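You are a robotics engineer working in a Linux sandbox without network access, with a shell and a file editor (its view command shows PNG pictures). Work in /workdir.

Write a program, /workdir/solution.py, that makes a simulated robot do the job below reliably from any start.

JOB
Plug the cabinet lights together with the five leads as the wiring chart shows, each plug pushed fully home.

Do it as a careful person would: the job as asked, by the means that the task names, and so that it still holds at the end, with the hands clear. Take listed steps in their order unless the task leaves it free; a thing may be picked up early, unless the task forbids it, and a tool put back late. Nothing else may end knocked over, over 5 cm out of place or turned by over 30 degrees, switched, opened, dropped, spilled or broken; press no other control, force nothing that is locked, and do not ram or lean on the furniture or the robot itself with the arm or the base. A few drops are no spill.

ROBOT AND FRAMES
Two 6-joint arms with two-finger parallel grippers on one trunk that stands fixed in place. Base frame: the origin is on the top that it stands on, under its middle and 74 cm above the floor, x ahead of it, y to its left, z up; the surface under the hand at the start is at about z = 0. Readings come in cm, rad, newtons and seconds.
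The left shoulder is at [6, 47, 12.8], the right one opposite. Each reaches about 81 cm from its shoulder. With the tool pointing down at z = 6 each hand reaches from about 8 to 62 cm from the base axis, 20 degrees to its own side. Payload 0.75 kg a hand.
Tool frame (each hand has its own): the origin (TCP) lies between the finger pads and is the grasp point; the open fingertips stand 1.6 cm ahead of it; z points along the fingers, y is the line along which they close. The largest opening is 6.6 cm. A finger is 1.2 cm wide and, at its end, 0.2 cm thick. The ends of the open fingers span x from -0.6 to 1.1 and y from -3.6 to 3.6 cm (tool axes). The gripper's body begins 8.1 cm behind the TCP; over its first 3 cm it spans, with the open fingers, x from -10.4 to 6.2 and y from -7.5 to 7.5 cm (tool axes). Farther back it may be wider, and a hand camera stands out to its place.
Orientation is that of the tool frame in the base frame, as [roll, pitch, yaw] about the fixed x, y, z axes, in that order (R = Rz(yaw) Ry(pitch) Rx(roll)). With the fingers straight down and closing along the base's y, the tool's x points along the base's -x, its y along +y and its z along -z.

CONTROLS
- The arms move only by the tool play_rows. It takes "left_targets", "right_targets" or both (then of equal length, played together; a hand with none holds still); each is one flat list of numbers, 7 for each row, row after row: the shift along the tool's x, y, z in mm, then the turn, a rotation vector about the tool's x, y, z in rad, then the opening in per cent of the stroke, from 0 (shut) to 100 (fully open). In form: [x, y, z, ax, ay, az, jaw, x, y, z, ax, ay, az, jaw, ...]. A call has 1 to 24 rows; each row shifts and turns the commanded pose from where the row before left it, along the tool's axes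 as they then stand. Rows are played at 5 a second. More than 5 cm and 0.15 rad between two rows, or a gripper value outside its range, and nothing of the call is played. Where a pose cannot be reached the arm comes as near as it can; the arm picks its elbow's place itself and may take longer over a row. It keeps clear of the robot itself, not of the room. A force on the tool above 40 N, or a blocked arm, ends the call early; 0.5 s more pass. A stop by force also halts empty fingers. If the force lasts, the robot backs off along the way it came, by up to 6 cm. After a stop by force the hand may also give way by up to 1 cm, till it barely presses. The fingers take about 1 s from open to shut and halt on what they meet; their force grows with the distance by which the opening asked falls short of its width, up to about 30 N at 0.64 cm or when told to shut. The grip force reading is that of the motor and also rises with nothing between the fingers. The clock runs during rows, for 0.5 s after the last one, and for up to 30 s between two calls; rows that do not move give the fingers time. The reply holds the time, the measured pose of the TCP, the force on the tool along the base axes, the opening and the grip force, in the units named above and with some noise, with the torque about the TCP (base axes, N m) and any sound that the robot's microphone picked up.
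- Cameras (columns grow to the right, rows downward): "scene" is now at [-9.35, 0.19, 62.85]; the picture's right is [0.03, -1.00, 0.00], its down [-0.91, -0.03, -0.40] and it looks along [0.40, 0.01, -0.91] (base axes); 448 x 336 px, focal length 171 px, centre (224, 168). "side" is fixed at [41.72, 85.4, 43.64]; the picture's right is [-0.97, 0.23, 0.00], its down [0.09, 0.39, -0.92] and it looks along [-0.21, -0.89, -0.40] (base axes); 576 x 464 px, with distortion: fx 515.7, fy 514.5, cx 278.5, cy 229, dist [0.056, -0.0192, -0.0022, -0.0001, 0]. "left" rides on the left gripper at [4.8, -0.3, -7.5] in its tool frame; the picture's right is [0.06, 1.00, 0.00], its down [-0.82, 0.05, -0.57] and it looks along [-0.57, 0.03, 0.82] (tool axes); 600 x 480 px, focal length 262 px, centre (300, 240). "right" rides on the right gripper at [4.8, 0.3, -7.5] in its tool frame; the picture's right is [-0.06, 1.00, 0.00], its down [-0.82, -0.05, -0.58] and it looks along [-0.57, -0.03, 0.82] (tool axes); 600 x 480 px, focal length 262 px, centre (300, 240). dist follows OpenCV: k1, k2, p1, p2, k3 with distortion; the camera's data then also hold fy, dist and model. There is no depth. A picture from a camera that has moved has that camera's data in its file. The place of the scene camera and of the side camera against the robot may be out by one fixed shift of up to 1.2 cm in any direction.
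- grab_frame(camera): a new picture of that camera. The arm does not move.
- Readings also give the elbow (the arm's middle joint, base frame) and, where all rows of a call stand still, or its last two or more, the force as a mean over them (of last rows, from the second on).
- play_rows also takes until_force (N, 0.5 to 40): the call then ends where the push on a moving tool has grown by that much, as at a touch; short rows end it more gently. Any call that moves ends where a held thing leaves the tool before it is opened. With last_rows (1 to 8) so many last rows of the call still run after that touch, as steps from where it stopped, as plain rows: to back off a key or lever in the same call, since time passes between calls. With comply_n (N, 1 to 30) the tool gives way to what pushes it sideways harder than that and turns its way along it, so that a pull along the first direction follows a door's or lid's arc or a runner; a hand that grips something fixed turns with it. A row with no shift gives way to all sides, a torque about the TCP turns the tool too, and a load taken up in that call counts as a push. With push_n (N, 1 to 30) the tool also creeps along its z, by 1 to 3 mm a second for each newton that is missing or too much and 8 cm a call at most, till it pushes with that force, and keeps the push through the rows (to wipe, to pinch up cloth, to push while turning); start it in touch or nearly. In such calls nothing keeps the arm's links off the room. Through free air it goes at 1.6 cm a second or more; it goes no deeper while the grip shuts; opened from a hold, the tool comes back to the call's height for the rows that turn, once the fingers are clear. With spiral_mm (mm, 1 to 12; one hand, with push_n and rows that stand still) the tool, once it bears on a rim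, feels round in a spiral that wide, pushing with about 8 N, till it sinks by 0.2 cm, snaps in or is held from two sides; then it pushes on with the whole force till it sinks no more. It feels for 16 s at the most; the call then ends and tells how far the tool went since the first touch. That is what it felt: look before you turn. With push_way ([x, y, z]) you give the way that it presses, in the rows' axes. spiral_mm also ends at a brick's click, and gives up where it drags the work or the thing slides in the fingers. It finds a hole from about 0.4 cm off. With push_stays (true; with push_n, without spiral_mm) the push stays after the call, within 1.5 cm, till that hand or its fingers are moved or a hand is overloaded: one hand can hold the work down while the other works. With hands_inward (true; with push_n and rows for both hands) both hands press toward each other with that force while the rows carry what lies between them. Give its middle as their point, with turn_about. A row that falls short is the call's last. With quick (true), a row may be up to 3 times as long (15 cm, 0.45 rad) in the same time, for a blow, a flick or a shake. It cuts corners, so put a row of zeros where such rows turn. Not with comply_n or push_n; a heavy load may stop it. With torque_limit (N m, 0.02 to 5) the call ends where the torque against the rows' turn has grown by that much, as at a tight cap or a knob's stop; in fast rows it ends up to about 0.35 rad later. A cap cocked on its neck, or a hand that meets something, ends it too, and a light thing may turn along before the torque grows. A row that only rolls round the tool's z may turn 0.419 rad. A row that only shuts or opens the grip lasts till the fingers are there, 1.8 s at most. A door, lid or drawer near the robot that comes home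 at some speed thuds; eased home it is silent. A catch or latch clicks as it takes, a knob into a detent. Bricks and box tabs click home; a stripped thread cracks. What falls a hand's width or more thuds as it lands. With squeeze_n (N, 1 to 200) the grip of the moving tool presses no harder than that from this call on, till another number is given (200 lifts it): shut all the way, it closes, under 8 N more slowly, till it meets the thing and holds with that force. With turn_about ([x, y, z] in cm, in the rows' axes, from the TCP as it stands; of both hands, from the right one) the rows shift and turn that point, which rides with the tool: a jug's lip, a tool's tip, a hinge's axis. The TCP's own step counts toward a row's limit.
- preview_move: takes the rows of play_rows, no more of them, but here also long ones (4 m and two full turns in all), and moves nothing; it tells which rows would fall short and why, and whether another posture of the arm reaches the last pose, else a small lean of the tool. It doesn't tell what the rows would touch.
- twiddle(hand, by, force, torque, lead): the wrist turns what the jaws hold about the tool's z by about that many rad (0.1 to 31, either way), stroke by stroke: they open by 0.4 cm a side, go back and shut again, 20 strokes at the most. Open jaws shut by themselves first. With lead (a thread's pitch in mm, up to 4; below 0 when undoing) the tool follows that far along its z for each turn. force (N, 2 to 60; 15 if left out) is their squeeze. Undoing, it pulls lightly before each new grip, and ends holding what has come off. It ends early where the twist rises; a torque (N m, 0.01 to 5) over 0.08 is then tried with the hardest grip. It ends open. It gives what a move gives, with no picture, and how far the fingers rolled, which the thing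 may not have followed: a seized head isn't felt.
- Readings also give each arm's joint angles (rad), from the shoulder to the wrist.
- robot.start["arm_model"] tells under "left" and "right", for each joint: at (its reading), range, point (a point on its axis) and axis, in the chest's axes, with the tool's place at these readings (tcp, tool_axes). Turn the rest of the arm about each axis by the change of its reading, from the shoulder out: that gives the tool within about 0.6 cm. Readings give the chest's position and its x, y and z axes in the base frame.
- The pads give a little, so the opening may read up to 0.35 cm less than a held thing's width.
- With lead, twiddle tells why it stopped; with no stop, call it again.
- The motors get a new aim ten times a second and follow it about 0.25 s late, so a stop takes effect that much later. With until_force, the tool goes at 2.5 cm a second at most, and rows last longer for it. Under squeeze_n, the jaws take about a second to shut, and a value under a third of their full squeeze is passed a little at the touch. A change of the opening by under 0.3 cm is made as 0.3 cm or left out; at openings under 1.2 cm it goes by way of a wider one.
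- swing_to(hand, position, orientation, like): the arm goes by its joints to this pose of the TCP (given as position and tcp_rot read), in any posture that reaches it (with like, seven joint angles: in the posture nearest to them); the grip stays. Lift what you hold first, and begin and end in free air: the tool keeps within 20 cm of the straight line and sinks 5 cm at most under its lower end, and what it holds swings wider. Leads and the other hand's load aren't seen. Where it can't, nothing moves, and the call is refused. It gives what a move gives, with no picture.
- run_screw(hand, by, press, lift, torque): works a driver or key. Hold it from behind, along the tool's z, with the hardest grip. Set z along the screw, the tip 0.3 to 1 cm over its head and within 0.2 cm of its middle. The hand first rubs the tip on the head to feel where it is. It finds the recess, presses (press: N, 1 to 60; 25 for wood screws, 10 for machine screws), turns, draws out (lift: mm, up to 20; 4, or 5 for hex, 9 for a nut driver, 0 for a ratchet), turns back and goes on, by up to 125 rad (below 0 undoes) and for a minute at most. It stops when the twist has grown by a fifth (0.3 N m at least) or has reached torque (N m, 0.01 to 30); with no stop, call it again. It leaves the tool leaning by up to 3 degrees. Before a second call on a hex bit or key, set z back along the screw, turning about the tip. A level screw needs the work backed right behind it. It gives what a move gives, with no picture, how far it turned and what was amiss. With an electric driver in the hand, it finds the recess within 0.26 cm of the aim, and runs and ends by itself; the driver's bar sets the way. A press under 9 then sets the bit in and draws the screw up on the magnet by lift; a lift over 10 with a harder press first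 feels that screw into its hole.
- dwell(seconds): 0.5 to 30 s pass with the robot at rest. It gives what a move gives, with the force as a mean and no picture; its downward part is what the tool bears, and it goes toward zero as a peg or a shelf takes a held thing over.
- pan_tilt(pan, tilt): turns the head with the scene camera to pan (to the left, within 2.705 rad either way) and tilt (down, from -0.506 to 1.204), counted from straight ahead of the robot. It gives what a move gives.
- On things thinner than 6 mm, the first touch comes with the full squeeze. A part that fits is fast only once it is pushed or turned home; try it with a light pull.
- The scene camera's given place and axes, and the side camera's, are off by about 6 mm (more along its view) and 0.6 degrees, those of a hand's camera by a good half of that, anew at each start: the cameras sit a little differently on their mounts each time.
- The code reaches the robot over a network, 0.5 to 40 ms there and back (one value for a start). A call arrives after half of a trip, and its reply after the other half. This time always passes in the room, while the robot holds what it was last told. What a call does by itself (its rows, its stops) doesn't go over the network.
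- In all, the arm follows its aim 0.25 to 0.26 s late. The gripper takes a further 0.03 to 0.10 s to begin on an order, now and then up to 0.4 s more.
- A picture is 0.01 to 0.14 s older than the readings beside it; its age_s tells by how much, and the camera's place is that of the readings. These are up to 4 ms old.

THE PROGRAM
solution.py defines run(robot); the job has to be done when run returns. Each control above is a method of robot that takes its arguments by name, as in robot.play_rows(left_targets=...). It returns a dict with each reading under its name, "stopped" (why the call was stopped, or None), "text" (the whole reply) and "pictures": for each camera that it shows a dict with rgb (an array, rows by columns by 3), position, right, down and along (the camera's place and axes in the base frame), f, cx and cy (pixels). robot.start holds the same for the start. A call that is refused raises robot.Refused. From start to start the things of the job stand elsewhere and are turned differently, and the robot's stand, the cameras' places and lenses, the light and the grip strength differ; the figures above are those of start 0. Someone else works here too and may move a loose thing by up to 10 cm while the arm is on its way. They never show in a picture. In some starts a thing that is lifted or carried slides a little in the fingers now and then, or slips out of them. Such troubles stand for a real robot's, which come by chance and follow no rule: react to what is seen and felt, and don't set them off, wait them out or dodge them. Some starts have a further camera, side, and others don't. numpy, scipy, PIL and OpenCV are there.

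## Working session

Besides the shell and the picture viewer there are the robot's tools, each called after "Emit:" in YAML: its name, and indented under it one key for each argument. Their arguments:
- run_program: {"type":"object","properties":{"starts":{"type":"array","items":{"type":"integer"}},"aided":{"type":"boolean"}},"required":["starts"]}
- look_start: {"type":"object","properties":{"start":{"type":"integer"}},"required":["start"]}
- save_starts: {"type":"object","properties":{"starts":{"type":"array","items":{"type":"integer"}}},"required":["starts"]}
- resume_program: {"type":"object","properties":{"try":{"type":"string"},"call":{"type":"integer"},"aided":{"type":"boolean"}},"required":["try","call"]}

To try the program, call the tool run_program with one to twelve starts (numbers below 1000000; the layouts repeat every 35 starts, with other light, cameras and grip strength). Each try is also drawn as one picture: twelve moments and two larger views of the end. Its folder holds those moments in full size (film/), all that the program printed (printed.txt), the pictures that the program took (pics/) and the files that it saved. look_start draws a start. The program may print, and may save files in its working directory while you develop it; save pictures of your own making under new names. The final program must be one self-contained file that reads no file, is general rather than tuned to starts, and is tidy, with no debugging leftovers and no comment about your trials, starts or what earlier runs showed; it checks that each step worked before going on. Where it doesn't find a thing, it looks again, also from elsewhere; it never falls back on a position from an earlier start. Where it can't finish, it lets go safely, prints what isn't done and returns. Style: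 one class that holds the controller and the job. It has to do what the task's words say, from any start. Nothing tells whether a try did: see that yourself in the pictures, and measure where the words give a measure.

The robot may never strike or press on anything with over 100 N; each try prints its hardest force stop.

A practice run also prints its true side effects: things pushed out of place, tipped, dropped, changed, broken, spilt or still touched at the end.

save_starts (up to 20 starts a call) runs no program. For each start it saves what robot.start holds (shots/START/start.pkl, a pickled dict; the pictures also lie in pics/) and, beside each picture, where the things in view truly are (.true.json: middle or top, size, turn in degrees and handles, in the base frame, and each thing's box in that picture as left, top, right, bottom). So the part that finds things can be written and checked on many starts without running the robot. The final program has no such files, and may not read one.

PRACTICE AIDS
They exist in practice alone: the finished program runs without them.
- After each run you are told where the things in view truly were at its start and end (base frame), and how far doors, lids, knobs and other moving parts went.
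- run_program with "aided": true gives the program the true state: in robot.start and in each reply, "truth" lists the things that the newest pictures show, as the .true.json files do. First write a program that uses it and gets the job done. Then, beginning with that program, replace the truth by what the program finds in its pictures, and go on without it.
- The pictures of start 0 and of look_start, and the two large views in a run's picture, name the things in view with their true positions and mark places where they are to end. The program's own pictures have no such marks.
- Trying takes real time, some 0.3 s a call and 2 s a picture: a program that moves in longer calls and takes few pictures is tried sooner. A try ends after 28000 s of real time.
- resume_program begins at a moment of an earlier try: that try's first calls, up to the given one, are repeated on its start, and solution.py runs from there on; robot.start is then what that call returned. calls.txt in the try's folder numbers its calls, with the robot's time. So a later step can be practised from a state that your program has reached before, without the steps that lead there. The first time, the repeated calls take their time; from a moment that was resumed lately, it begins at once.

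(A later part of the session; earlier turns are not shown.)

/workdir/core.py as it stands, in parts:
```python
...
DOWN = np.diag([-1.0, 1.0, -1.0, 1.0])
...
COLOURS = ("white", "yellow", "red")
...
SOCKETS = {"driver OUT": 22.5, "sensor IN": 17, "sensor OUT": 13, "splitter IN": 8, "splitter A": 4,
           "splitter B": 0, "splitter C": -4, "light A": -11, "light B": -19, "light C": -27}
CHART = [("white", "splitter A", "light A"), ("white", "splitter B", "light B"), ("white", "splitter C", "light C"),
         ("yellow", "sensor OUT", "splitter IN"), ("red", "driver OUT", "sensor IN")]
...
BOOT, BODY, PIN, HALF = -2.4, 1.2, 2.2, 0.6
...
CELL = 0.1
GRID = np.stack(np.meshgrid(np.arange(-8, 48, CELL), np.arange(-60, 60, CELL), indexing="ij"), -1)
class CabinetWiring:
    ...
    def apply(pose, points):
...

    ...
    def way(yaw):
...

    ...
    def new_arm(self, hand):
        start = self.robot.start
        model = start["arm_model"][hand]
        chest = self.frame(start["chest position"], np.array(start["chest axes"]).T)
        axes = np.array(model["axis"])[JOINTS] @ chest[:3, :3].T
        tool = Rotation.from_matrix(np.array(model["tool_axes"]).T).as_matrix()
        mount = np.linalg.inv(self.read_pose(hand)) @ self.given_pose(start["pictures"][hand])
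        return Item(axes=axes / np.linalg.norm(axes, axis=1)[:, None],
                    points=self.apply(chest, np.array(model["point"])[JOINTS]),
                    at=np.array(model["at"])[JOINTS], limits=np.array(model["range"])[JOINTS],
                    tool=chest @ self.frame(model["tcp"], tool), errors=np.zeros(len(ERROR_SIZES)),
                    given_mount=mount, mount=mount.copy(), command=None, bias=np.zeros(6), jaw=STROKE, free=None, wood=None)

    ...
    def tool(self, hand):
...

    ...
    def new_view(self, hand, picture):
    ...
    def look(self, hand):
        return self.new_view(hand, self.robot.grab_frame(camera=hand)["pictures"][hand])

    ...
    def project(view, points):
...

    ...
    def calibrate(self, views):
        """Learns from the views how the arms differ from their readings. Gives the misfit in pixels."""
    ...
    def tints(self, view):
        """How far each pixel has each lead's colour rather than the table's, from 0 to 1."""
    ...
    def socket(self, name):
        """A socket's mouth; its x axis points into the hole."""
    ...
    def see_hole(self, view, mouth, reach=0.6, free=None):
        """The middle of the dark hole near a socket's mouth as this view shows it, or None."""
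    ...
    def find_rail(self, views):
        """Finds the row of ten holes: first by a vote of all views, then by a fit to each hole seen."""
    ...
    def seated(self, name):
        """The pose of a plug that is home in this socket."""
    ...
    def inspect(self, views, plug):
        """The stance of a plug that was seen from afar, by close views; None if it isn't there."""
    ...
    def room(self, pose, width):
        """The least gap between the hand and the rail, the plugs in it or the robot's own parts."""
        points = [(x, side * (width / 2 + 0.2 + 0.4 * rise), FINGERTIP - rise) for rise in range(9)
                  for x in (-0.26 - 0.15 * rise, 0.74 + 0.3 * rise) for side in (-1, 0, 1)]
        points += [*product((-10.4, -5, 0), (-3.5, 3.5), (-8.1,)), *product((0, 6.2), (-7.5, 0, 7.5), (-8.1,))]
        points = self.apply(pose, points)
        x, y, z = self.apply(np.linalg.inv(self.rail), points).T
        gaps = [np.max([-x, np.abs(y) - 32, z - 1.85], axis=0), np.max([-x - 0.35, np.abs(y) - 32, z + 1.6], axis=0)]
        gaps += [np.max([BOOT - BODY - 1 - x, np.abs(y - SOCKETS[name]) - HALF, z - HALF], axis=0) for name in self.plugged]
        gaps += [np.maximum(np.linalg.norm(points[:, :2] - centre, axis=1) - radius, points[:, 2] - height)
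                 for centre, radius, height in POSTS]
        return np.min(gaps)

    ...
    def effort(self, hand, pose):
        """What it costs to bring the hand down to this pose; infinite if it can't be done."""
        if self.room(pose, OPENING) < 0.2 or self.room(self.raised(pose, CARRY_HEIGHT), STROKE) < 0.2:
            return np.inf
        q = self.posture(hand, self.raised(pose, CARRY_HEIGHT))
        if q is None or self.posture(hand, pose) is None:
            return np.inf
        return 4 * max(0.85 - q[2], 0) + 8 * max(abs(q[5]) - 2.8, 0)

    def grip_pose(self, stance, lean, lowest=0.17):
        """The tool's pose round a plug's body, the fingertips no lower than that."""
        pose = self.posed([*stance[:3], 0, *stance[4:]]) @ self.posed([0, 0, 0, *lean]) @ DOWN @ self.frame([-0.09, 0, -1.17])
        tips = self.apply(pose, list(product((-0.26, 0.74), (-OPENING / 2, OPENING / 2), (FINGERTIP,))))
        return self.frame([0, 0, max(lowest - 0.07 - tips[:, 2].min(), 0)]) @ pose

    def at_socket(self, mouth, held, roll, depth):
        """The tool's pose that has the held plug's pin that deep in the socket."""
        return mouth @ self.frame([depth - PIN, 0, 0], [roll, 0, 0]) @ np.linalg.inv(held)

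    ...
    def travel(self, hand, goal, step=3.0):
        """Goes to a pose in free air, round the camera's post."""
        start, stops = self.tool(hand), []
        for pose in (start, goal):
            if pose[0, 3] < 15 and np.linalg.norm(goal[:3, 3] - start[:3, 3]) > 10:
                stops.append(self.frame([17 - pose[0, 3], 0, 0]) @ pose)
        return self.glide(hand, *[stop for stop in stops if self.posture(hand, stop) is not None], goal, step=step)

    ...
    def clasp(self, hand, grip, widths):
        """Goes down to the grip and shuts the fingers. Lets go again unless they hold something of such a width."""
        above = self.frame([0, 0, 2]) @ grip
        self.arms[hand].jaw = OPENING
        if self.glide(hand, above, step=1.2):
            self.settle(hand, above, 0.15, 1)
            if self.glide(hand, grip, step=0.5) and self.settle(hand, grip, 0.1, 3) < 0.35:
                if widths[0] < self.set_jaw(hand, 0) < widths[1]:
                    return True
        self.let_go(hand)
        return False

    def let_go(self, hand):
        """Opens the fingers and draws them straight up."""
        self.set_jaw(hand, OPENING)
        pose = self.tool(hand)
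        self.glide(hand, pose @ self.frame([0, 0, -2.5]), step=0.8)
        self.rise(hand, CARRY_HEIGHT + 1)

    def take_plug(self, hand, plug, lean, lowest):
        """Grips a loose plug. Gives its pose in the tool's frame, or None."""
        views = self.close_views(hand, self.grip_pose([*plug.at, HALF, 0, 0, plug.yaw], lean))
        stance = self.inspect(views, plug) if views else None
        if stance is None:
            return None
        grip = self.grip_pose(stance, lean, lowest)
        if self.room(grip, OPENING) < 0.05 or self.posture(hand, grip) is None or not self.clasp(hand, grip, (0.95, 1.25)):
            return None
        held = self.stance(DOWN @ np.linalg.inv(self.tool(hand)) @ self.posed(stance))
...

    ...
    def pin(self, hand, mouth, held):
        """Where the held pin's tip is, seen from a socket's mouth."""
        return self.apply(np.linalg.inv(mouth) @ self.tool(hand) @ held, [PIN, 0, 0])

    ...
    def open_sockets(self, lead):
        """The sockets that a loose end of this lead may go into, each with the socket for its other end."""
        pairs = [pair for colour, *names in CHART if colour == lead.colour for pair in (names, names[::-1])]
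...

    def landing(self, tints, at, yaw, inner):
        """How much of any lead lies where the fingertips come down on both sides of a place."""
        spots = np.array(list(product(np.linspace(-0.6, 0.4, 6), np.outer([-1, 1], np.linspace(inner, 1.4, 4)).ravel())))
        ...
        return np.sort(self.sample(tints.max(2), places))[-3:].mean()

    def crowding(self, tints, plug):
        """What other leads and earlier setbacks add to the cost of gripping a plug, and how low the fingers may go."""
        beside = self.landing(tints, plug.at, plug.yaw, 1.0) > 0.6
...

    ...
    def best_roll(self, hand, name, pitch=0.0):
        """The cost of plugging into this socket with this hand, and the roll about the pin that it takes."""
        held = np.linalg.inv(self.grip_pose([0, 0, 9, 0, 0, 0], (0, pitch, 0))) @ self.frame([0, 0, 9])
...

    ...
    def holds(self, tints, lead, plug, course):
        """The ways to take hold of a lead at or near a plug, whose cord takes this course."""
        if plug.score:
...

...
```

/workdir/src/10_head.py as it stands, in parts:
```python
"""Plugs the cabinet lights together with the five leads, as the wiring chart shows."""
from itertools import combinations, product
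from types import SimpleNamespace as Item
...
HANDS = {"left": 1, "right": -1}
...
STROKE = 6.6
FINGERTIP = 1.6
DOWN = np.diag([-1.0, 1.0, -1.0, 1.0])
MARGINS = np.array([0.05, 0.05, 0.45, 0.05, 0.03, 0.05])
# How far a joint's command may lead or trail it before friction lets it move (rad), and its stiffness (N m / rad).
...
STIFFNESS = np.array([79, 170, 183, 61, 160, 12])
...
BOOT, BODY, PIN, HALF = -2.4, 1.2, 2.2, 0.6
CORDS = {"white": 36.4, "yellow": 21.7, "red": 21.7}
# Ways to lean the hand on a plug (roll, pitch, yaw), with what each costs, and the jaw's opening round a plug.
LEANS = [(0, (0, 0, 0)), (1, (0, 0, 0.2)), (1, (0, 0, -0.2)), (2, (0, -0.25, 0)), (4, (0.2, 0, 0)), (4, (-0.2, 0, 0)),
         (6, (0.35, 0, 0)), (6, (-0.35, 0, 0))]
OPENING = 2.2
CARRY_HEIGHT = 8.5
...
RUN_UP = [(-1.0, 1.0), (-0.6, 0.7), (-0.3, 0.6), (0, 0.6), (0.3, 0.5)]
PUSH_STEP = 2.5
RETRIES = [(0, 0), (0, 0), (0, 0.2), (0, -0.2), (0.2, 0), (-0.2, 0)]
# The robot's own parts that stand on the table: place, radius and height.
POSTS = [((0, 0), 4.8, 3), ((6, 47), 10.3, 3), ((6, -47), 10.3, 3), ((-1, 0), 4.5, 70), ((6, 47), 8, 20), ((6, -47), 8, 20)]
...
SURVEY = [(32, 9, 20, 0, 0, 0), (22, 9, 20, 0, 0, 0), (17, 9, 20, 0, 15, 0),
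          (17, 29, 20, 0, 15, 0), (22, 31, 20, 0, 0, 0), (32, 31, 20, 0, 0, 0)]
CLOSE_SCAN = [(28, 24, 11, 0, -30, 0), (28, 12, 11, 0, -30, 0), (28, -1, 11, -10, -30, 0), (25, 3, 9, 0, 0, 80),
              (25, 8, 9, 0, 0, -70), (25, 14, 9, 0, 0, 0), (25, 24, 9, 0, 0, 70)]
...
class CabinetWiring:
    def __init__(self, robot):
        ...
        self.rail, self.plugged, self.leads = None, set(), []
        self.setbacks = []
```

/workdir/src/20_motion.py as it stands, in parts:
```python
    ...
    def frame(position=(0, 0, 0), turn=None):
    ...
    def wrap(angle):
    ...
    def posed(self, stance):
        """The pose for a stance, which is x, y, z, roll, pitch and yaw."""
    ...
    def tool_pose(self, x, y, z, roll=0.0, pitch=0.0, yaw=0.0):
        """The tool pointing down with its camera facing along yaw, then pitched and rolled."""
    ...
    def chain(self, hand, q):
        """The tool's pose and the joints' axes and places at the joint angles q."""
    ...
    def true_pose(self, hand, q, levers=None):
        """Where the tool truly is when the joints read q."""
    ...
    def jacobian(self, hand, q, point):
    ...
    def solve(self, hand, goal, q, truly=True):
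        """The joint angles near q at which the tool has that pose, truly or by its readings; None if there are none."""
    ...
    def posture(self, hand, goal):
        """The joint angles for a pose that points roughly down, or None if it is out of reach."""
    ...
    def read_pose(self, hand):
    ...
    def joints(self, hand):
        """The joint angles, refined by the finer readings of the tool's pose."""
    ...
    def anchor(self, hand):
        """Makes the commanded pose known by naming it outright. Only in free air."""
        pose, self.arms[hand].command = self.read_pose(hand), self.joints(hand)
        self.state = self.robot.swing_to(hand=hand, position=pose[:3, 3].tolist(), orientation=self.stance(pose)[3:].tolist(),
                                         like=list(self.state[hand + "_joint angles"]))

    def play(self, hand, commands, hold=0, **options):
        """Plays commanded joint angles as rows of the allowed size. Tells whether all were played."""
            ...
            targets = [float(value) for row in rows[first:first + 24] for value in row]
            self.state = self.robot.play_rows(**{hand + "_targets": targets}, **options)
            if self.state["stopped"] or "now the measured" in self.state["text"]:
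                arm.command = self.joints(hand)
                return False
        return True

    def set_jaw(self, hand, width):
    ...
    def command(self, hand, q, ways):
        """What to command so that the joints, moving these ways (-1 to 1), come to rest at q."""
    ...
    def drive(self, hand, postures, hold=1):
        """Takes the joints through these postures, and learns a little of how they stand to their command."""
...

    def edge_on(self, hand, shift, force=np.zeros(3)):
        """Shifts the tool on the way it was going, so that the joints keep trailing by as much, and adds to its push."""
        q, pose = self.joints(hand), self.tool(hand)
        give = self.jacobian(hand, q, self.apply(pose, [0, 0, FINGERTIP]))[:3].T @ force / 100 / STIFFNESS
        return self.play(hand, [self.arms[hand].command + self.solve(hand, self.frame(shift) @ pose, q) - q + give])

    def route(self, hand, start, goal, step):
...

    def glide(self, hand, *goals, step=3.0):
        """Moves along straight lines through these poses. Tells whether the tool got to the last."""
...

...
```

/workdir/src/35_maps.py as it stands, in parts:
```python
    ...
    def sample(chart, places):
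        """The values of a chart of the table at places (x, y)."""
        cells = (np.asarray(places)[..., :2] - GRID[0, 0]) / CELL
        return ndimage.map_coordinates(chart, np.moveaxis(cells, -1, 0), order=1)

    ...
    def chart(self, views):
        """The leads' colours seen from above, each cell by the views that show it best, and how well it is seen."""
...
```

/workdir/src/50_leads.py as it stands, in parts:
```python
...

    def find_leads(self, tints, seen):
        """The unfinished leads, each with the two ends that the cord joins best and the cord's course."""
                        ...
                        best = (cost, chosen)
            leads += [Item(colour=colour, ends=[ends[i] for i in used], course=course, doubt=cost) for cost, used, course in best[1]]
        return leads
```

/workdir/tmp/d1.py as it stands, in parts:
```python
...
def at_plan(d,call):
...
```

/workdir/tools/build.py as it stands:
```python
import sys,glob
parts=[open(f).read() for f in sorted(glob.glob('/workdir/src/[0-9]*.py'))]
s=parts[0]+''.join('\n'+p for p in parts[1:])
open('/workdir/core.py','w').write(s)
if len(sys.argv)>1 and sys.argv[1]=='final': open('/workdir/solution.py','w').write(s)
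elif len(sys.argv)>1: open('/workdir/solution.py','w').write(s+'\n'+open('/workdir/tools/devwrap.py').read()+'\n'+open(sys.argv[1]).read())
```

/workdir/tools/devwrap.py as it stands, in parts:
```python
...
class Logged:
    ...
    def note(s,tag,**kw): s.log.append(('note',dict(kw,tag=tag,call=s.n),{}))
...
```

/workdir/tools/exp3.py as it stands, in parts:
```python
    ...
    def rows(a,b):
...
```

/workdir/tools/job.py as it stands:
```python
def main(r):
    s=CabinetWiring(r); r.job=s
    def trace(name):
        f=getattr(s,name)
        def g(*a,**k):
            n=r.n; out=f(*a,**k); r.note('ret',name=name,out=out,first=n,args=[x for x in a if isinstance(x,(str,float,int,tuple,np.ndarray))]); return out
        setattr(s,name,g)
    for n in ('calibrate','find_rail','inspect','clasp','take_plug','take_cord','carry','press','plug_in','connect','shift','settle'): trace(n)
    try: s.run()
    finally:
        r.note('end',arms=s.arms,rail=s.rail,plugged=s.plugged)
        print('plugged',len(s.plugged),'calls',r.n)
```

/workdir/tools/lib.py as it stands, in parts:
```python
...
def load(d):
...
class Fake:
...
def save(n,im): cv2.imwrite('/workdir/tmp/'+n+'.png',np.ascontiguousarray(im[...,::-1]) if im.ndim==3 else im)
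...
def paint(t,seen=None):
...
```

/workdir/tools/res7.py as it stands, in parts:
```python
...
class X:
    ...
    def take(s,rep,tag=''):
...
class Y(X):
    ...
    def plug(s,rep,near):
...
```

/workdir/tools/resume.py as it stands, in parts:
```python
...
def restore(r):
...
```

```bash
cd /workdir
cat > tmp/d8.py <<'E'
from lib import *
from core import *
np.set_printoptions(formatter={'float':lambda x:'%.0f'%x})
# errors of the hand at each call of each clasp, in the grip's axes (mm)
for d in sorted(glob.glob('runs/015*')):
    L=pickle.load(open(d+'/log.pkl','rb')); s=CabinetWiring(Fake(L)); c=0; S={}
    for n,kw,r in L[1:]:
        if n=='note':
            if kw['tag']=='plan': s.arms=pickle.loads(kw['arms'])
            if kw['tag']=='ret' and kw['name']=='clasp':
                h,g=kw['args'][:2]; line=[]
                for k in range(kw['first']+1,kw['call']+1):
                    s.state=S[k]; w=s.state[h+'_width']
                    e=s.apply(s.tool(h),[0,0,1.2])-s.apply(g,[0,0,1.2]); e=(g@DOWN)[:3,:3].T@e
                    if w<1.9: line.append('w%.2f'%w); break
                    if e[2]>2.9: break
                    line.append(str(10*e)+'%+d'%s.state[h+'_contact_force'][2])
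                if not kw['out'] or c%5==0: print(d[-1],c,h[0],g[:3,3],'z%.2f'%g[2,3],kw['out'],' '.join(line))
            continue
        c+=1
        if 'left_position' in r: s.state=r
        S[c]=s.state
E
./py tmp/d8.py
```

```text
0 490 l [12 -7 2] z1.81 True [1 1 20]+1 [-0 1 1]+1 [-0 0 -0]+2 w1.09
1 120 l [29 15 2] z1.74 True [1 -0 19]+2 [1 0 0]+6 w1.09
1 678 l [22 -1 2] z2.09 False [-6 -3 17]-1 [-6 -3 18]-1 [1 -4 2]+5 [0 -4 1]+5 [1 -4 1]+3 [1 -4 1]+2 [0 -4 1]+3 [2 -4 26]-2
1 718 l [22 -1 2] z2.26 False [2 -2 21]+0 [2 -1 20]+0 [-0 -3 2]+3 [-0 -3 2]+1 [-0 -3 2]+1 [-0 -3 2]+2 [-0 -3 2]+3 [0 -3 25]-2
1 804 l [26 -0 2] z2.10 False [-3 -2 22]+0 [-3 -3 20]+0 [1 -3 3]+2 [0 -2 3]+0 [0 -2 3]+0 [0 -2 3]+0 [0 -2 3]+0 [2 -4 29]-3
1 844 l [26 -0 2] z1.72 False [-3 -1 21]+0 [-2 -1 21]+0 [2 -2 3]+4 [2 -2 3]+1 [2 -2 3]+2 [2 -2 3]+1 [2 -2 3]+1 [3 -1 23]-3
2 65 r [29 -15 2] z1.73 True [0 -1 20]+2 [-1 -1 0]+1 [-1 -1 -0]+0 w1.07
2 245 l [28 28 2] z1.78 True [-2 -2 21]+2 [-3 -1 21]-2 [-2 -1 0]+1 [-2 -1 1]-1 [-2 -1 1]-1 [-2 -1 1]-1 w1.07
2 371 r [6 -24 2] z1.80 False [-1 3 17]+0 [-2 2 20]-1 [-2 3 -1]+12 [-2 3 -1]+0 [-2 3 -1]+1 [-2 3 -1]-1 [-2 3 -1]-1 [-4 4 24]-3
2 534 l [22 41 2] z1.83 False [6 1 29]+1 [6 1 28]+2 [-0 1 7]+2 [-0 2 6]+1 [1 1 5]+1 [1 2 5]+0 [2 2 5]+0
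2 568 l [22 41 2] z1.83 False 
2 608 l [14 1 2] z1.77 False 
2 643 l [22 41 2] z1.83 False 
3 240 r [24 -33 2] z1.78 True [1 -0 20]+2 [1 -0 -1]+1 [-0 2 2]-3 [-0 -0 -1]+1 [-1 1 2]-1 w1.08
3 296 l [20 39 2] z2.02 False 
3 365 r [17 -11 2] z2.03 True [-0 0 19]+1 [-0 -0 -1]+3 w1.10
3 561 l [26 7 2] z1.81 False 
4 125 l [28 20 2] z1.98 True [-1 -7 16]+1 [0 -7 17]-1 [1 -0 0]+8 [1 -0 0]+1 w1.09
4 300 r [23 -35 2] z1.80 True [-0 -0 16]+2 [-1 -0 18]-2 [-1 1 0]+19 [-1 1 0]+4 [-1 1 0]+8 [-1 1 0]+2 w1.09
4 428 l [8 31 2] z1.98 False [-5 -8 16]+1 [-3 -8 17]-1 [-3 -2 -0]+10 [-3 -2 0]-2 [-3 -1 1]-1 [-3 -0 1]+0 w1.26
4 472 l [8 31 2] z1.98 False [-1 -8 16]+1 [-2 -8 18]-2 [-2 -2 -0]+14 [-2 -2 -0]+3 [-2 -2 -0]+3 [-2 -2 -0]+4 w1.26
4 516 l [8 31 2] z1.98 False [-1 -8 17]+1 [-3 -7 19]-3 [-1 -2 0]+8 [-1 -1 0]-1 [-1 -1 0]+5 [-1 -1 0]+1 w1.26
4 611 l [14 -9 2] z1.76 False [1 -4 24]+2 [1 -3 23]+2 [1 -3 3]+2 [1 -3 1]+1 [1 -3 1]+0 [1 -3 1]+3 [1 -3 1]+3 [-1 -5 22]-2
5 255 r [21 -4 2] z2.45 True [5 0 23]+2 [4 0 22]+1 [3 2 2]+2 [3 2 1]-1 [3 1 1]-1 [3 1 1]+0 w1.08
5 395 l [13 21 2] z1.75 True [1 0 19]+1 [0 -0 20]-1 [-0 -1 -0]+1 w1.08
5 765 l [30 32 2] z1.82 True [-2 1 21]+2 [-2 1 20]+1 [-2 1 -0]+8 [-3 -2 2]+0 [-1 -1 0]+0 [-1 -1 -0]+4 w1.08
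5 820 r [20 -13 2] z1.79 True [-0 1 21]+1 [-0 1 -0]+2 w1.08
5 880 r [27 -37 2] z1.89 True [-3 2 16]+2 [-3 5 20]-2 [-2 -0 -0]+19 [-2 -0 -0]+4 [-2 -0 -0]+7 [-2 -0 -0]+6 w1.08
5 1310 r [20 -33 2] z1.78 True [1 -1 20]+2 [0 -1 -1]+2 [1 -0 0]-1 [-1 -0 -1]+2 [1 -0 0]-4 w1.08
6 740 l [16 -1 2] z1.73 True [-1 -1 20]+1 [0 -0 -2]+1 [1 0 -1]-1 [0 -0 -0]-2 w1.09
6 801 r [28 -11 2] z2.03 False [1 -1 22]+2 [0 -1 21]+1 [-2 -5 4]+5 [-2 -5 4]+6 [-2 -5 3]+7 [-2 -5 3]+7 [-2 -5 3]+7 [-3 -4 25]-3
6 949 l [23 -10 2] z1.83 False [-1 3 24]+2 [-0 2 21]+0 [-5 2 3]+1 [-5 3 2]+2 [-5 3 2]+0 [-5 3 1]+0 [-5 2 2]+1 [-10 3 24]-1
7 195 l [19 23 2] z1.81 True [0 -2 19]+1 [-0 -1 20]-3 [1 -1 -0]+1 [0 -1 0]+0 w1.10
7 850 l [19 12 2] z1.75 True [2 -2 20]+1 [2 -2 20]-2 [2 -2 -0]+2 [2 -2 -1]-3 [1 -2 -0]-2 [1 -2 -0]-1 w1.10
7 975 l [25 24 2] z1.79 True [-0 1 19]+1 [-0 -0 20]-1 [1 0 -1]+4 w1.10
8 120 l [28 14 2] z1.79 True [-0 1 20]+2 [-1 -0 -1]+6 [-1 0 -1]-1 [-1 0 -1]-1 [-0 0 -1]-1 w1.09
8 350 r [19 5 2] z2.03 True [-2 1 21]+2 [-1 -0 20]+0 [-1 -2 3]+2 [-1 -1 1]+3 [-1 -1 0]+1 [-1 -1 0]+3 w1.09
8 470 l [14 7 2] z1.70 True [-1 2 20]+2 [-2 1 20]-1 [-1 2 1]+1 [-1 1 -0]-2 [-1 1 0]-1 [-1 1 0]-1 w1.09
```

```bash
cd /workdir && cat > tools/plans.py <<'E'
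# usage: plans.py RUN:call ... : the chart and the chosen move at the plan made at (or before) that call
from lib import *
from core import *
ims=[]
for arg in sys.argv[1:]:
    d,call=arg.split(':'); L=pickle.load(open('runs/'+d+'/log.pkl','rb')); s=CabinetWiring(Fake(L))
    kw=[kw for n,kw,r in L if n=='note' and kw['tag']=='plan' and kw['call']<=int(call)][-1]; s.rail=kw['rail']
    im=paint(np.float32(cv2.imdecode(kw['tints'],1))/255)
    px=lambda p:tuple(np.int32((np.asarray(p)[:2]-GRID[0,0])/CELL)[::-1])
    for n in SOCKETS: cv2.circle(im,px(s.socket(n)[:2,3]),5,(0,255,0) if n in kw['plugged'] else (90,90,255),-1)
    for l in kw['leads']:
        for p in l.course[::2]: cv2.circle(im,px(p),1,(0,200,255),-1)
        for e in l.ends: cv2.arrowedLine(im,px(e.at),px(e.at+3*s.way(e.yaw)),(0,255,0),1)
    m=kw['move']
    if m: cv2.line(im,px(m.plug.at if m.socket else m.hold.at),px(s.socket(m.socket)[:2,3] if m.socket else m.goal[:2,3]),(255,0,255),1)
    im=np.ascontiguousarray(im[80:480,120:1080][::-1,::-1]); cv2.putText(im,arg,(2,14),0,.5,(0,255,255)); ims.append(im)
ims+=[0*ims[0]]*(len(ims)%2); save('a',np.vstack([np.hstack(ims[i:i+2]) for i in range(0,len(ims),2)]))
E
./py tools/plans.py 015_start1:560 015_start1:664 015_start1:744 015_start6:686 015_start6:787 015_start6:891 015_start4:811 015_start7:795; ./py tools/calls.py runs/015_start1 755 760 | cut -c1-150; ./py tools/calls.py runs/015_start6 900 905 | cut -c1-150
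```

```text
755 l n2 [22.82 -1.07 2.31] [ 0 -3 86] w2.21 F [ 1 -5  0] q2 1.23 stops so far: 2
   ret settle 0.3113475342269826
756 l n2 [22.98 -0.99 2.31] [ 0 -3 86] w1.14 F [ 3 -3  0] q2 1.23 stops so far: 2
   ret clasp True
   ret take_plug [-0.25 0.00 -1.29 0.00 0.00 0.00]
757 look left
758 l n9 [24.05 1.60 8.18] [ 0 -3 86] w1.12 F [  2 -10  -1] q2 1.28 stops so far: 2
759 l n15 [27.41 7.24 9.12] [-4  0 27] w0.18 F [-3  4  0] q2 1.61 stops so far: 3, the hardest at 40 N stopped in row 11 (left hand): the force on the
   ret carry False
760 l n3 [25.09 6.98 8.82] [ 0  0 28] w0.18 F [-2  5 -2] q2 1.57 stops so far: 3, the hardest at 40 N
900 l n2 [25.11 -4.01 1.51] [  0   0 -86] w2.16 F [ 2 -6  0] q2 1.02 stops so far: 2
901 l n2 [25.08 -4.02 1.51] [  0   0 -86] w2.16 F [ 2 -8  0] q2 1.02 stops so far: 2
   ret settle 0.1262717255852811
902 l n2 [25.08 -3.88 1.53] [  0   0 -87] w0.31 F [0 1 0] q2 1.02 stops so far: 2
   ret clasp True
   ret take_cord True
903 l n10 [25.14 -1.31 8.05] [  0   0 -87] w0.31 F [  3 -10  -4] q2 1.11 stops so far: 2
904 l n21 [25.48 -0.87 8.81] [   4   -5 -113] w0.29 F [ 3 -9 -2] q2 1.26 stops so far: 3, the hardest at 40 N stopped in row 6 (left hand): the force 
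   ret carry False
905 l n2 [25.58 -1.25 9.76] [   1   -1 -113] w0.29 F [ 1 -2 -6] q2 1.09 stops so far: 3, the hardest at 40 N
```

View /workdir/tmp/a.png

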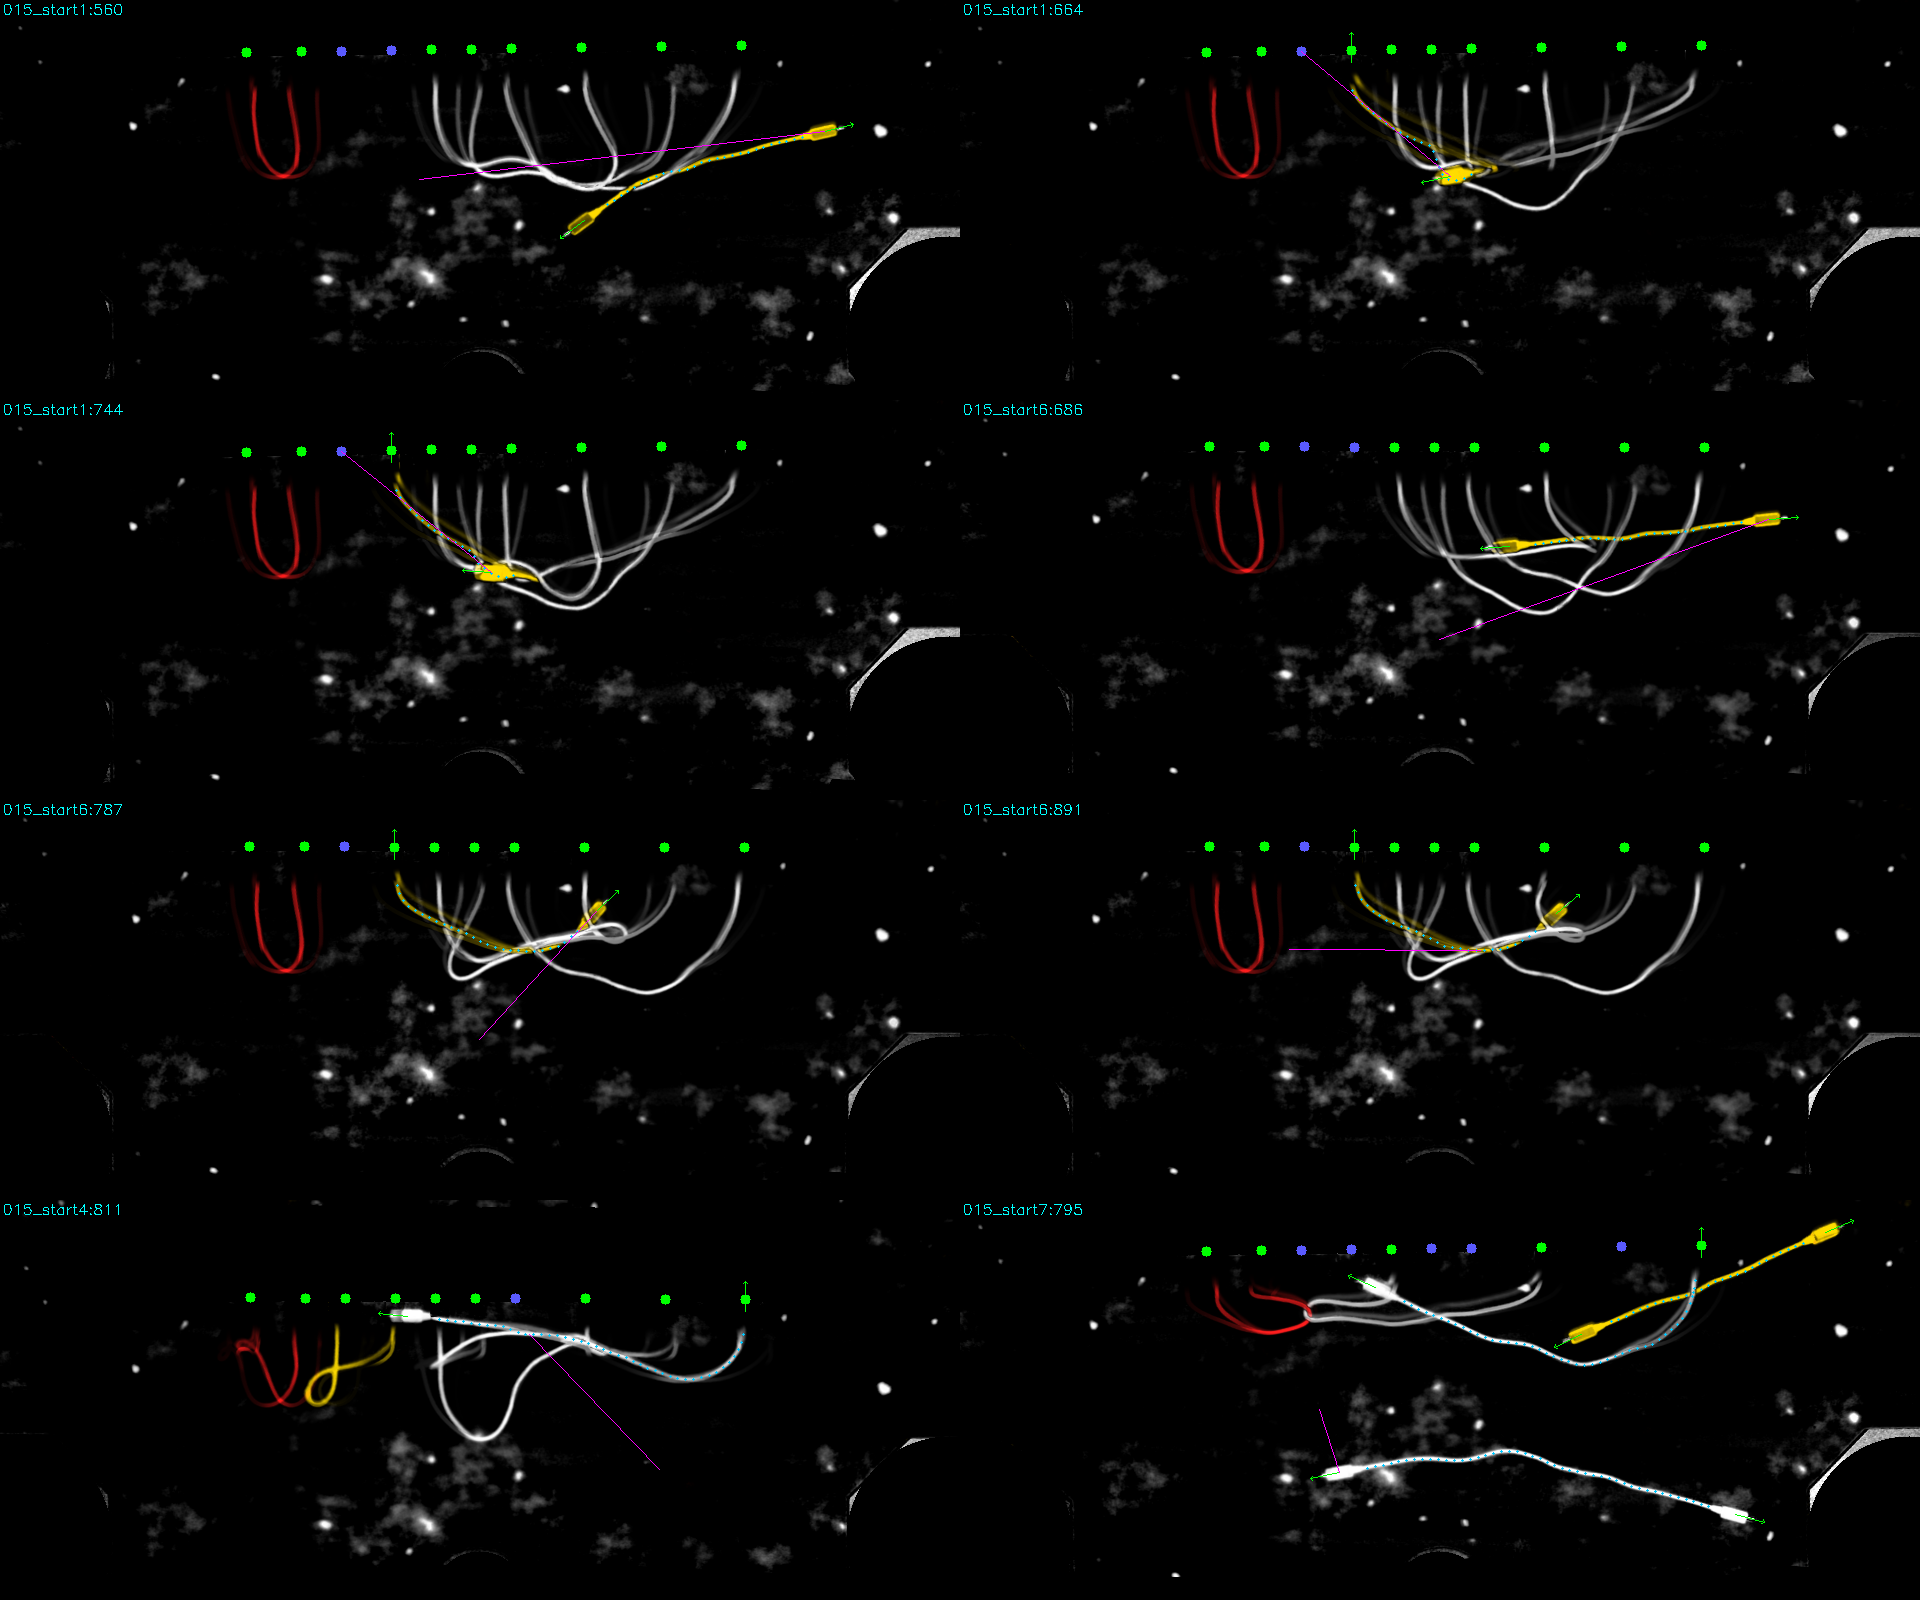

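```bash
cd /workdir && ls runs/015_start0 && cat > tmp/d9.py <<'E'
from lib import *
from core import *
def filled(s,views,name):
    colour=next(c for c,*n in CHART if name in n)
    top=s.apply(s.seated(name),list(product(np.linspace(-1,1,6),(-.3,0,.3),(HALF,))))
    out=[]
    for v in views:
        px=s.project(v,top).T[::-1]
        if np.linalg.norm(v.camera[:3,3]-top[0])<38 and ndimage.map_coordinates(s.arms[v.hand].free,px,order=0).all():
            if not hasattr(v,'t'): v.t=s.tints(v)
            out.append(ndimage.map_coordinates(v.t[...,COLOURS.index(colour)],px,order=1).mean())
    return out
A=[];B=[]
for d in sorted(glob.glob('runs/015*')):
    L=pickle.load(open(d+'/log.pkl','rb')); s=CabinetWiring(Fake(L)); G=[]
    for n,kw,r in L[1:]:
        if 'left_position' in r: s.state=r
        if n=='grab_frame': G.append((kw['camera'],r['pictures'][kw['camera']],s.state,r.get('truth',[])))
        if n=='note' and kw['tag']=='plan':
            s.arms=pickle.loads(kw['arms']); s.rail=kw['rail']; m=kw['move']
            T={}
            for g in G[-12:]:
                lead=None
                for t in g[3]:
                    if t['name'].endswith('lead'): lead=t; key=(t['name'],tuple(t['centre'])); 
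                    elif 'plug' in t['name'] and lead is not None: T.setdefault(key,set()).add(tuple(t['centre']))
            for l in kw['leads']:
                if l.colour=='white' and len(l.ends)==2:
                    ok=any(all(any(np.linalg.norm(np.array(p[:2])-e.at)<1.6 for p in P) for e in l.ends) for P in T.values())
                    if not ok: print(d[-1],kw['call'],'pair?',[(e.at,e.socket) for e in l.ends],'%.0f'%l.doubt)
            if kw['call']<60: continue
            V=[]
            for h,p,st,_ in G[-12:]: s.state=st; V.append(s.new_view(h,dict(p,rgb=cv2.imdecode(p['rgb'],1))))
            for name in SOCKETS:
                f=filled(s,V,name); (A if name in kw['plugged'] else B).append((np.median(f) if f else -1,len(f),d[-1],kw['call'],name,np.round(f,2)))
A.sort(key=lambda x:x[0]); B.sort(key=lambda x:-x[0]); print(len(A),len(B),'min views',min(a[1] for a in A+B))
for a in A[:6]: print('in ',a[2:])
for a in B[:8]: print('out',a[2:])
E
./py tmp/d9.py
```

```text
calls.txt
film
film.png
log.pkl
pics
printed.txt
solution.py
3 57 pair? [(array([ 25.4, -40.1]), None), (array([22.6,  1. ]), None)] 4
3 115 pair? [(array([ 25.4, -40.1]), None), (array([22.5,  1. ]), None)] 1
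3 170 pair? [(array([22.5,  1.1]), None), (array([ 25.4, -40. ]), None)] 1
3 408 pair? [(array([ 33.83, -11.52]), 'light A'), (array([24.9, 19.8]), None)] 13
3 428 pair? [(array([ 33.83, -11.52]), 'light A'), (array([24.9, 19.8]), None)] 11
3 449 pair? [(array([ 33.83, -11.52]), 'light A'), (array([23.3, 12.5]), None)] 22
4 856 pair? [(array([ 28.85, -26.51]), 'light C'), (array([ 22.9, -15.7]), None)] 14
643 597 min views 0
in  ('2', 662, 'sensor IN', array([], dtype=float64))
in  ('2', 685, 'sensor IN', array([], dtype=float64))
in  ('2', 719, 'sensor IN', array([], dtype=float64))
in  ('3', 408, 'light A', array([0.22, 0.23, 0.  , 0.02, 1.  , 1.  , 1.  , 1.  ], dtype=float32))
in  ('8', 621, 'splitter IN', array([0.91, 0.94, 0.92, 0.91, 0.69], dtype=float32))
in  ('8', 578, 'splitter IN', array([0.62, 0.91, 0.95, 0.94], dtype=float32))
out ('7', 186, 'driver OUT', array([0.82, 0.84, 0.84, 0.83], dtype=float32))
out ('7', 241, 'driver OUT', array([0.81, 0.85, 0.84, 0.83], dtype=float32))
out ('7', 126, 'driver OUT', array([0.82, 0.84, 0.83, 0.83], dtype=float32))
out ('5', 310, 'splitter B', array([0.68, 0.7 , 0.72, 0.63, 0.91], dtype=float32))
out ('4', 116, 'splitter A', array([0.59, 0.53, 0.54, 0.67, 0.49], dtype=float32))
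out ('7', 925, 'splitter B', array([0.26, 0.51, 0.53, 0.25, 0.51], dtype=float32))
out ('7', 546, 'splitter B', array([0.25, 0.51, 0.53, 0.24, 0.52], dtype=float32))
out ('7', 186, 'splitter B', array([0.25, 0.53, 0.49, 0.27, 0.53, 0.54], dtype=float32))
```

```bash
cd /workdir && cp -r src tmp/src_015 && python3 - <<'E'
import re
def sub(f,a,b):
    s=open(f).read(); assert s.count(a)==1,(f,a,s.count(a)); open(f,'w').write(s.replace(a,b))
H='src/10_head.py'; M='src/20_motion.py'
sub(H,'MARGINS = np.array([0.05, 0.05, 0.45, 0.05, 0.03, 0.05])','MARGINS = np.array([0.05, 0.05, 0.51, 0.05, 0.03, 0.05])')
sub(H,''', (4, (-0.2, 0, 0)),
         (6, (0.35, 0, 0)), (6, (-0.35, 0, 0))]''',''', (4, (-0.2, 0, 0))]''')
sub(H,'''PUSH_STEP = 2.5
RETRIES = [(0, 0), (0, 0), (0, 0.2), (0, -0.2), (0.2, 0), (-0.2, 0)]
''','''PUSH_STEP, FULL_PUSH = 2.5, 28
# Where to aim after a miss (cm, sideways and up), and how to turn a plug that sticks in its socket (rad, pitch and yaw).
RETRIES = [(0, 0.18), (0, -0.18), (0.18, 0), (-0.18, 0), (0, 0.35), (0, -0.35)]
WIGGLES = [(0, 0.06), (0, -0.06), (0, 0)]
# What it costs to move a lead before plugging it in, and to let a cord hang over a plug that is still loose.
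SHIFT_COST, COVER_COST = 8, 8
''')
sub(H,'''        self.setbacks = []
''','''        self.setbacks, self.misses, self.snaps = [], Counter(), 0
        self.unsure = set()
''')
sub(H,'from itertools','from collections import Counter\nfrom itertools')
sub(M,'''        """Makes the commanded pose known by naming it outright. Only in free air."""
        pose, self.arms[hand].command = self.read_pose(hand), self.joints(hand)
        self.state = self.robot.swing_to(hand=hand, position=pose[:3, 3].tolist(), orientation=self.stance(pose)[3:].tolist(),
                                         like=list(self.state[hand + "_joint angles"]))
''','''        """Makes the commanded pose known by naming it outright."""
        self.arms[hand].command = self.command(hand, self.joints(hand), 0)
        stance = self.stance(self.chain(hand, self.arms[hand].command)[0]).tolist()
        with suppress(self.robot.Refused):
            self.state = self.robot.swing_to(hand=hand, position=stance[:3], orientation=stance[3:],
                                             like=list(self.state[hand + "_joint angles"]))
''')
sub(H,'from itertools','from contextlib import suppress\nfrom itertools')
sub(M,'''    def play(self, hand, commands, hold=0, **options):''','''    def play(self, hand, commands, hold=0):''')
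sub(M,'''{hand + "_targets": targets}, **options)
            if self.state["stopped"] or "now the measured" in self.state["text"]:
                arm.command = self.joints(hand)
                return False
''','''{hand + "_targets": targets})
            self.snaps += "snap" in self.state["text"]
            if self.state["stopped"]:
                arm.command = self.joints(hand)
                return False
            if "out of reach" in self.state["text"]:
                self.anchor(hand)
                return False
''')
sub(M,'''    def edge_on(self, hand, shift, force=np.zeros(3)):
        """Shifts the tool on the way it was going, so that the joints keep trailing by as much, and adds to its push."""
        q, pose = self.joints(hand), self.tool(hand)
        give = self.jacobian(hand, q, self.apply(pose, [0, 0, FINGERTIP]))[:3].T @ force / 100 / STIFFNESS
        return self.play(hand, [self.arms[hand].command + self.solve(hand, self.frame(shift) @ pose, q) - q + give])
''','''    def edge_on(self, hand, goal, force=np.zeros(3)):
        """Adds to the command what the joints lack for a pose close by, and what they give under a further push."""
        q = self.joints(hand)
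        wanted = self.solve(hand, goal, q)
        give = self.jacobian(hand, q, self.apply(goal, [0, 0, FINGERTIP]))[:3].T @ force / 100 / STIFFNESS
        return wanted is not None and self.play(hand, [self.arms[hand].command + wanted - q + give])

    def relax(self, hand):
        """Takes the strain off the arm."""
        self.play(hand, [self.command(hand, self.joints(hand), 0)], hold=1)
''')
s=open(M).read(); s=s[:s.index('    def glide(')]+'''    def glide(self, hand, *goals, step=3.0, rows=99):
        """Moves along straight lines through these poses, and stops if the tool is held back after so many rows.

        Tells whether the tool got to the last pose."""
        postures = []
        for start, goal in zip((self.tool(hand), *goals), goals):
            route = self.route(hand, start, goal, step)
            if not route:
                return False
            postures += route
        for first in range(0, len(postures), rows):
            stretch = postures[first:first + rows]
            if not self.drive(hand, stretch, hold=first + rows >= len(postures)):
                return False
            if np.linalg.norm((self.tool(hand) - self.true_pose(hand, stretch[-1]))[:3, 3]) > 1.5:
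                return False
        return True
'''
open(M,'w').write(s)
E
cat > src/60_hands.py <<'E'
    # ------------------------------------------------------------------ where a hand can go

    def room(self, pose, width):
        """The least gap between the hand and the rail, the plugs in it or the robot's own parts."""
        points = [(x, side * (width / 2 + 0.2 + 0.4 * rise), FINGERTIP - rise) for rise in range(9)
                  for x in (-0.26 - 0.15 * rise, 0.74 + 0.3 * rise) for side in (-1, 0, 1)]
        points += [*product((-10.4, -5, 0), (-3.5, 3.5), (-8.1,)), *product((0, 6.2), (-7.5, 0, 7.5), (-8.1,))]
        points = self.apply(pose, points)
        x, y, z = self.apply(np.linalg.inv(self.rail), points).T
        gaps = [np.max([-x, np.abs(y) - 32, z - 1.85], axis=0), np.max([-x - 0.35, np.abs(y) - 32, z + 1.6], axis=0)]
        gaps += [np.max([BOOT - BODY - 1 - x, np.abs(y - SOCKETS[name]) - HALF, z - HALF], axis=0) for name in self.plugged]
        gaps += [np.maximum(np.linalg.norm(points[:, :2] - centre, axis=1) - radius, points[:, 2] - height)
                 for centre, radius, height in POSTS]
        return np.min(gaps)

    def raised(self, pose, height):
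        return self.frame([0, 0, height - pose[2, 3]]) @ pose

    def effort(self, hand, pose):
        """What it costs to bring the hand down to this pose; infinite if it can't be done."""
        if self.room(pose, OPENING) < 0.2 or self.room(self.raised(pose, CARRY_HEIGHT), STROKE) < 0.2:
            return np.inf
        low, high = self.posture(hand, pose), self.posture(hand, self.raised(pose, CARRY_HEIGHT))
        if low is None or high is None:
            return np.inf
        return 4 * max(0.85 - high[2], 0) + 30 * max(low[2] - 2.52, 0) + 8 * max(abs(high[5]) - 2.8, 0)

    def grip_pose(self, stance, lean=(0, 0, 0), lowest=0.17):
        """The tool's pose round a plug's body, the fingertips no lower than that."""
        pose = self.posed([*stance[:3], 0, *stance[4:]]) @ self.posed([0, 0, 0, *lean]) @ DOWN @ self.frame([-0.09, 0, -1.17])
        tips = self.apply(pose, list(product((-0.26, 0.74), (-OPENING / 2 - 0.2, OPENING / 2 + 0.2), (FINGERTIP,))))
        return self.frame([0, 0, max(lowest - 0.07 - tips[:, 2].min(), 0)]) @ pose

    def usual_hold(self, pitch=0.0):
        """A plug's pose in the tool's frame, if it is gripped just as meant."""
        return np.linalg.inv(self.grip_pose([0, 0, 9, 0, 0, 0], (0, pitch, 0))) @ self.frame([0, 0, 9])

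    def at_socket(self, mouth, held, roll, depth):
        """The tool's pose that has the held plug's pin that deep in the socket."""
        return mouth @ self.frame([depth - PIN, 0, 0], [roll, 0, 0]) @ np.linalg.inv(held)

    # ------------------------------------------------------------------ taking and putting down

    def rise(self, hand, height):
        pose = self.tool(hand)
        return pose[2, 3] > height - 0.5 or self.glide(hand, self.raised(pose, height), step=1.5)

    def travel(self, hand, goal, **pace):
        """Goes to a pose in free air, round the camera's post."""
        start, stops = self.tool(hand), []
        for pose in (start, goal):
            if pose[0, 3] < 15 and np.linalg.norm(goal[:3, 3] - start[:3, 3]) > 10:
                stops.append(self.frame([17 - pose[0, 3], 0, 0]) @ pose)
        return self.glide(hand, *[stop for stop in stops if self.posture(hand, stop) is not None], goal, **pace)

    def park(self, hand):
        goal = self.tool_pose(26, 40 * HANDS[hand], 26)
        if np.linalg.norm(self.tool(hand)[:3, 3] - goal[:3, 3]) > 3:
            self.rise(hand, 12)
            self.arms[hand].jaw = STROKE
            self.travel(hand, goal, step=4.0)

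    def close_views(self, hand, grip, sides):
        """Views of the place of a grip: from that many sides, and last from above."""
        self.park("left" if hand == "right" else "right")
        above, poses, views = self.raised(grip, CARRY_HEIGHT), [], []
        for side in (-1, 1):
            choices = [self.frame([0, 0, rise]) @ above @ self.frame([-2, side * out, 0]) for out, rise in ((6, -1), (6, 1), (4, 1))]
            poses += [pose for pose in choices if self.room(pose, STROKE) > 0.8 and self.posture(hand, pose) is not None][:1]
        self.arms[hand].jaw = STROKE
        if not self.travel(hand, self.frame([0, 0, 1]) @ above):
            return []
        for pose in [*poses[:sides], above]:
            if not self.glide(hand, pose):
                return []
            views.append(self.look(hand))
        return views

    def clasp(self, hand, grip, widths):
        """Goes down to the grip and shuts the fingers. Lets go again unless they hold something of such a width."""
        self.arms[hand].jaw = OPENING
        if self.glide(hand, self.frame([0, 0, 2.8]) @ grip, step=1.2):
            for height in (1.8, 1.0, 0.4, 0, 0, 0):
                free = self.edge_on(hand, self.frame([0, 0, height]) @ grip)
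                off = np.abs(self.apply(np.linalg.inv(grip) @ self.tool(hand), [0, 0, 1]) - [0, 0, 1])
                if not free or not height and off.max() < 0.12:
                    break
            if free and off.max() < 0.5 and widths[0] < self.set_jaw(hand, 0) < widths[1]:
                return True
        self.let_go(hand)
        return False

    def let_go(self, hand):
        """Opens the fingers and draws them straight up."""
        self.set_jaw(hand, OPENING)
        pose = self.tool(hand)
        self.glide(hand, pose @ self.frame([0, 0, -2.5]), step=0.8)
        self.rise(hand, CARRY_HEIGHT + 1)

    def take_plug(self, hand, plug, lean, lowest):
        """Grips a loose plug. Gives its pose in the tool's frame, or None."""
        views = self.close_views(hand, self.grip_pose([*plug.at, HALF, 0, 0, plug.yaw], lean), 2)
        stance = self.inspect(views, plug) if views else None
        if stance is None:
            return None
        grip = self.grip_pose(stance, lean, lowest)
        if self.room(grip, OPENING) < 0.05 or self.posture(hand, grip) is None or not self.clasp(hand, grip, (0.9, 1.75)):
            return None
        stance[2] += HALF * (np.cos(lean[0]) + abs(np.sin(lean[0])) - 1)
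        held = self.stance(DOWN @ np.linalg.inv(self.tool(hand)) @ self.posed(stance))
        return DOWN @ self.posed([held[0], 0, held[2], 0, held[4], np.pi * (np.cos(lean[2]) < 0)])

    def take_cord(self, hand, hold, colour):
        views = self.close_views(hand, self.tool_pose(*hold.at, FINGERTIP, 0, 0, hold.yaw + hold.turn), 0)
        if not views:
            return False
        own = self.chart(views)[0][..., COLOURS.index(colour)]
        offsets = np.arange(-0.8, 0.81, 0.1)
        places = hold.at + offsets[:, None] * self.way(hold.yaw + np.pi / 2)
        strength = np.mean([self.sample(own, places + step * self.way(hold.yaw)) for step in (-0.4, 0, 0.4)], axis=0)
        if strength.max() < 0.5:
            return False
        place = places[np.argmax(ndimage.uniform_filter1d(strength, 3) - 0.3 * np.abs(offsets))]
        return self.clasp(hand, self.tool_pose(*place, FINGERTIP - 0.03, 0, 0, hold.yaw + hold.turn), (0.15, 0.6))

    def carry(self, hand, goal, towards):
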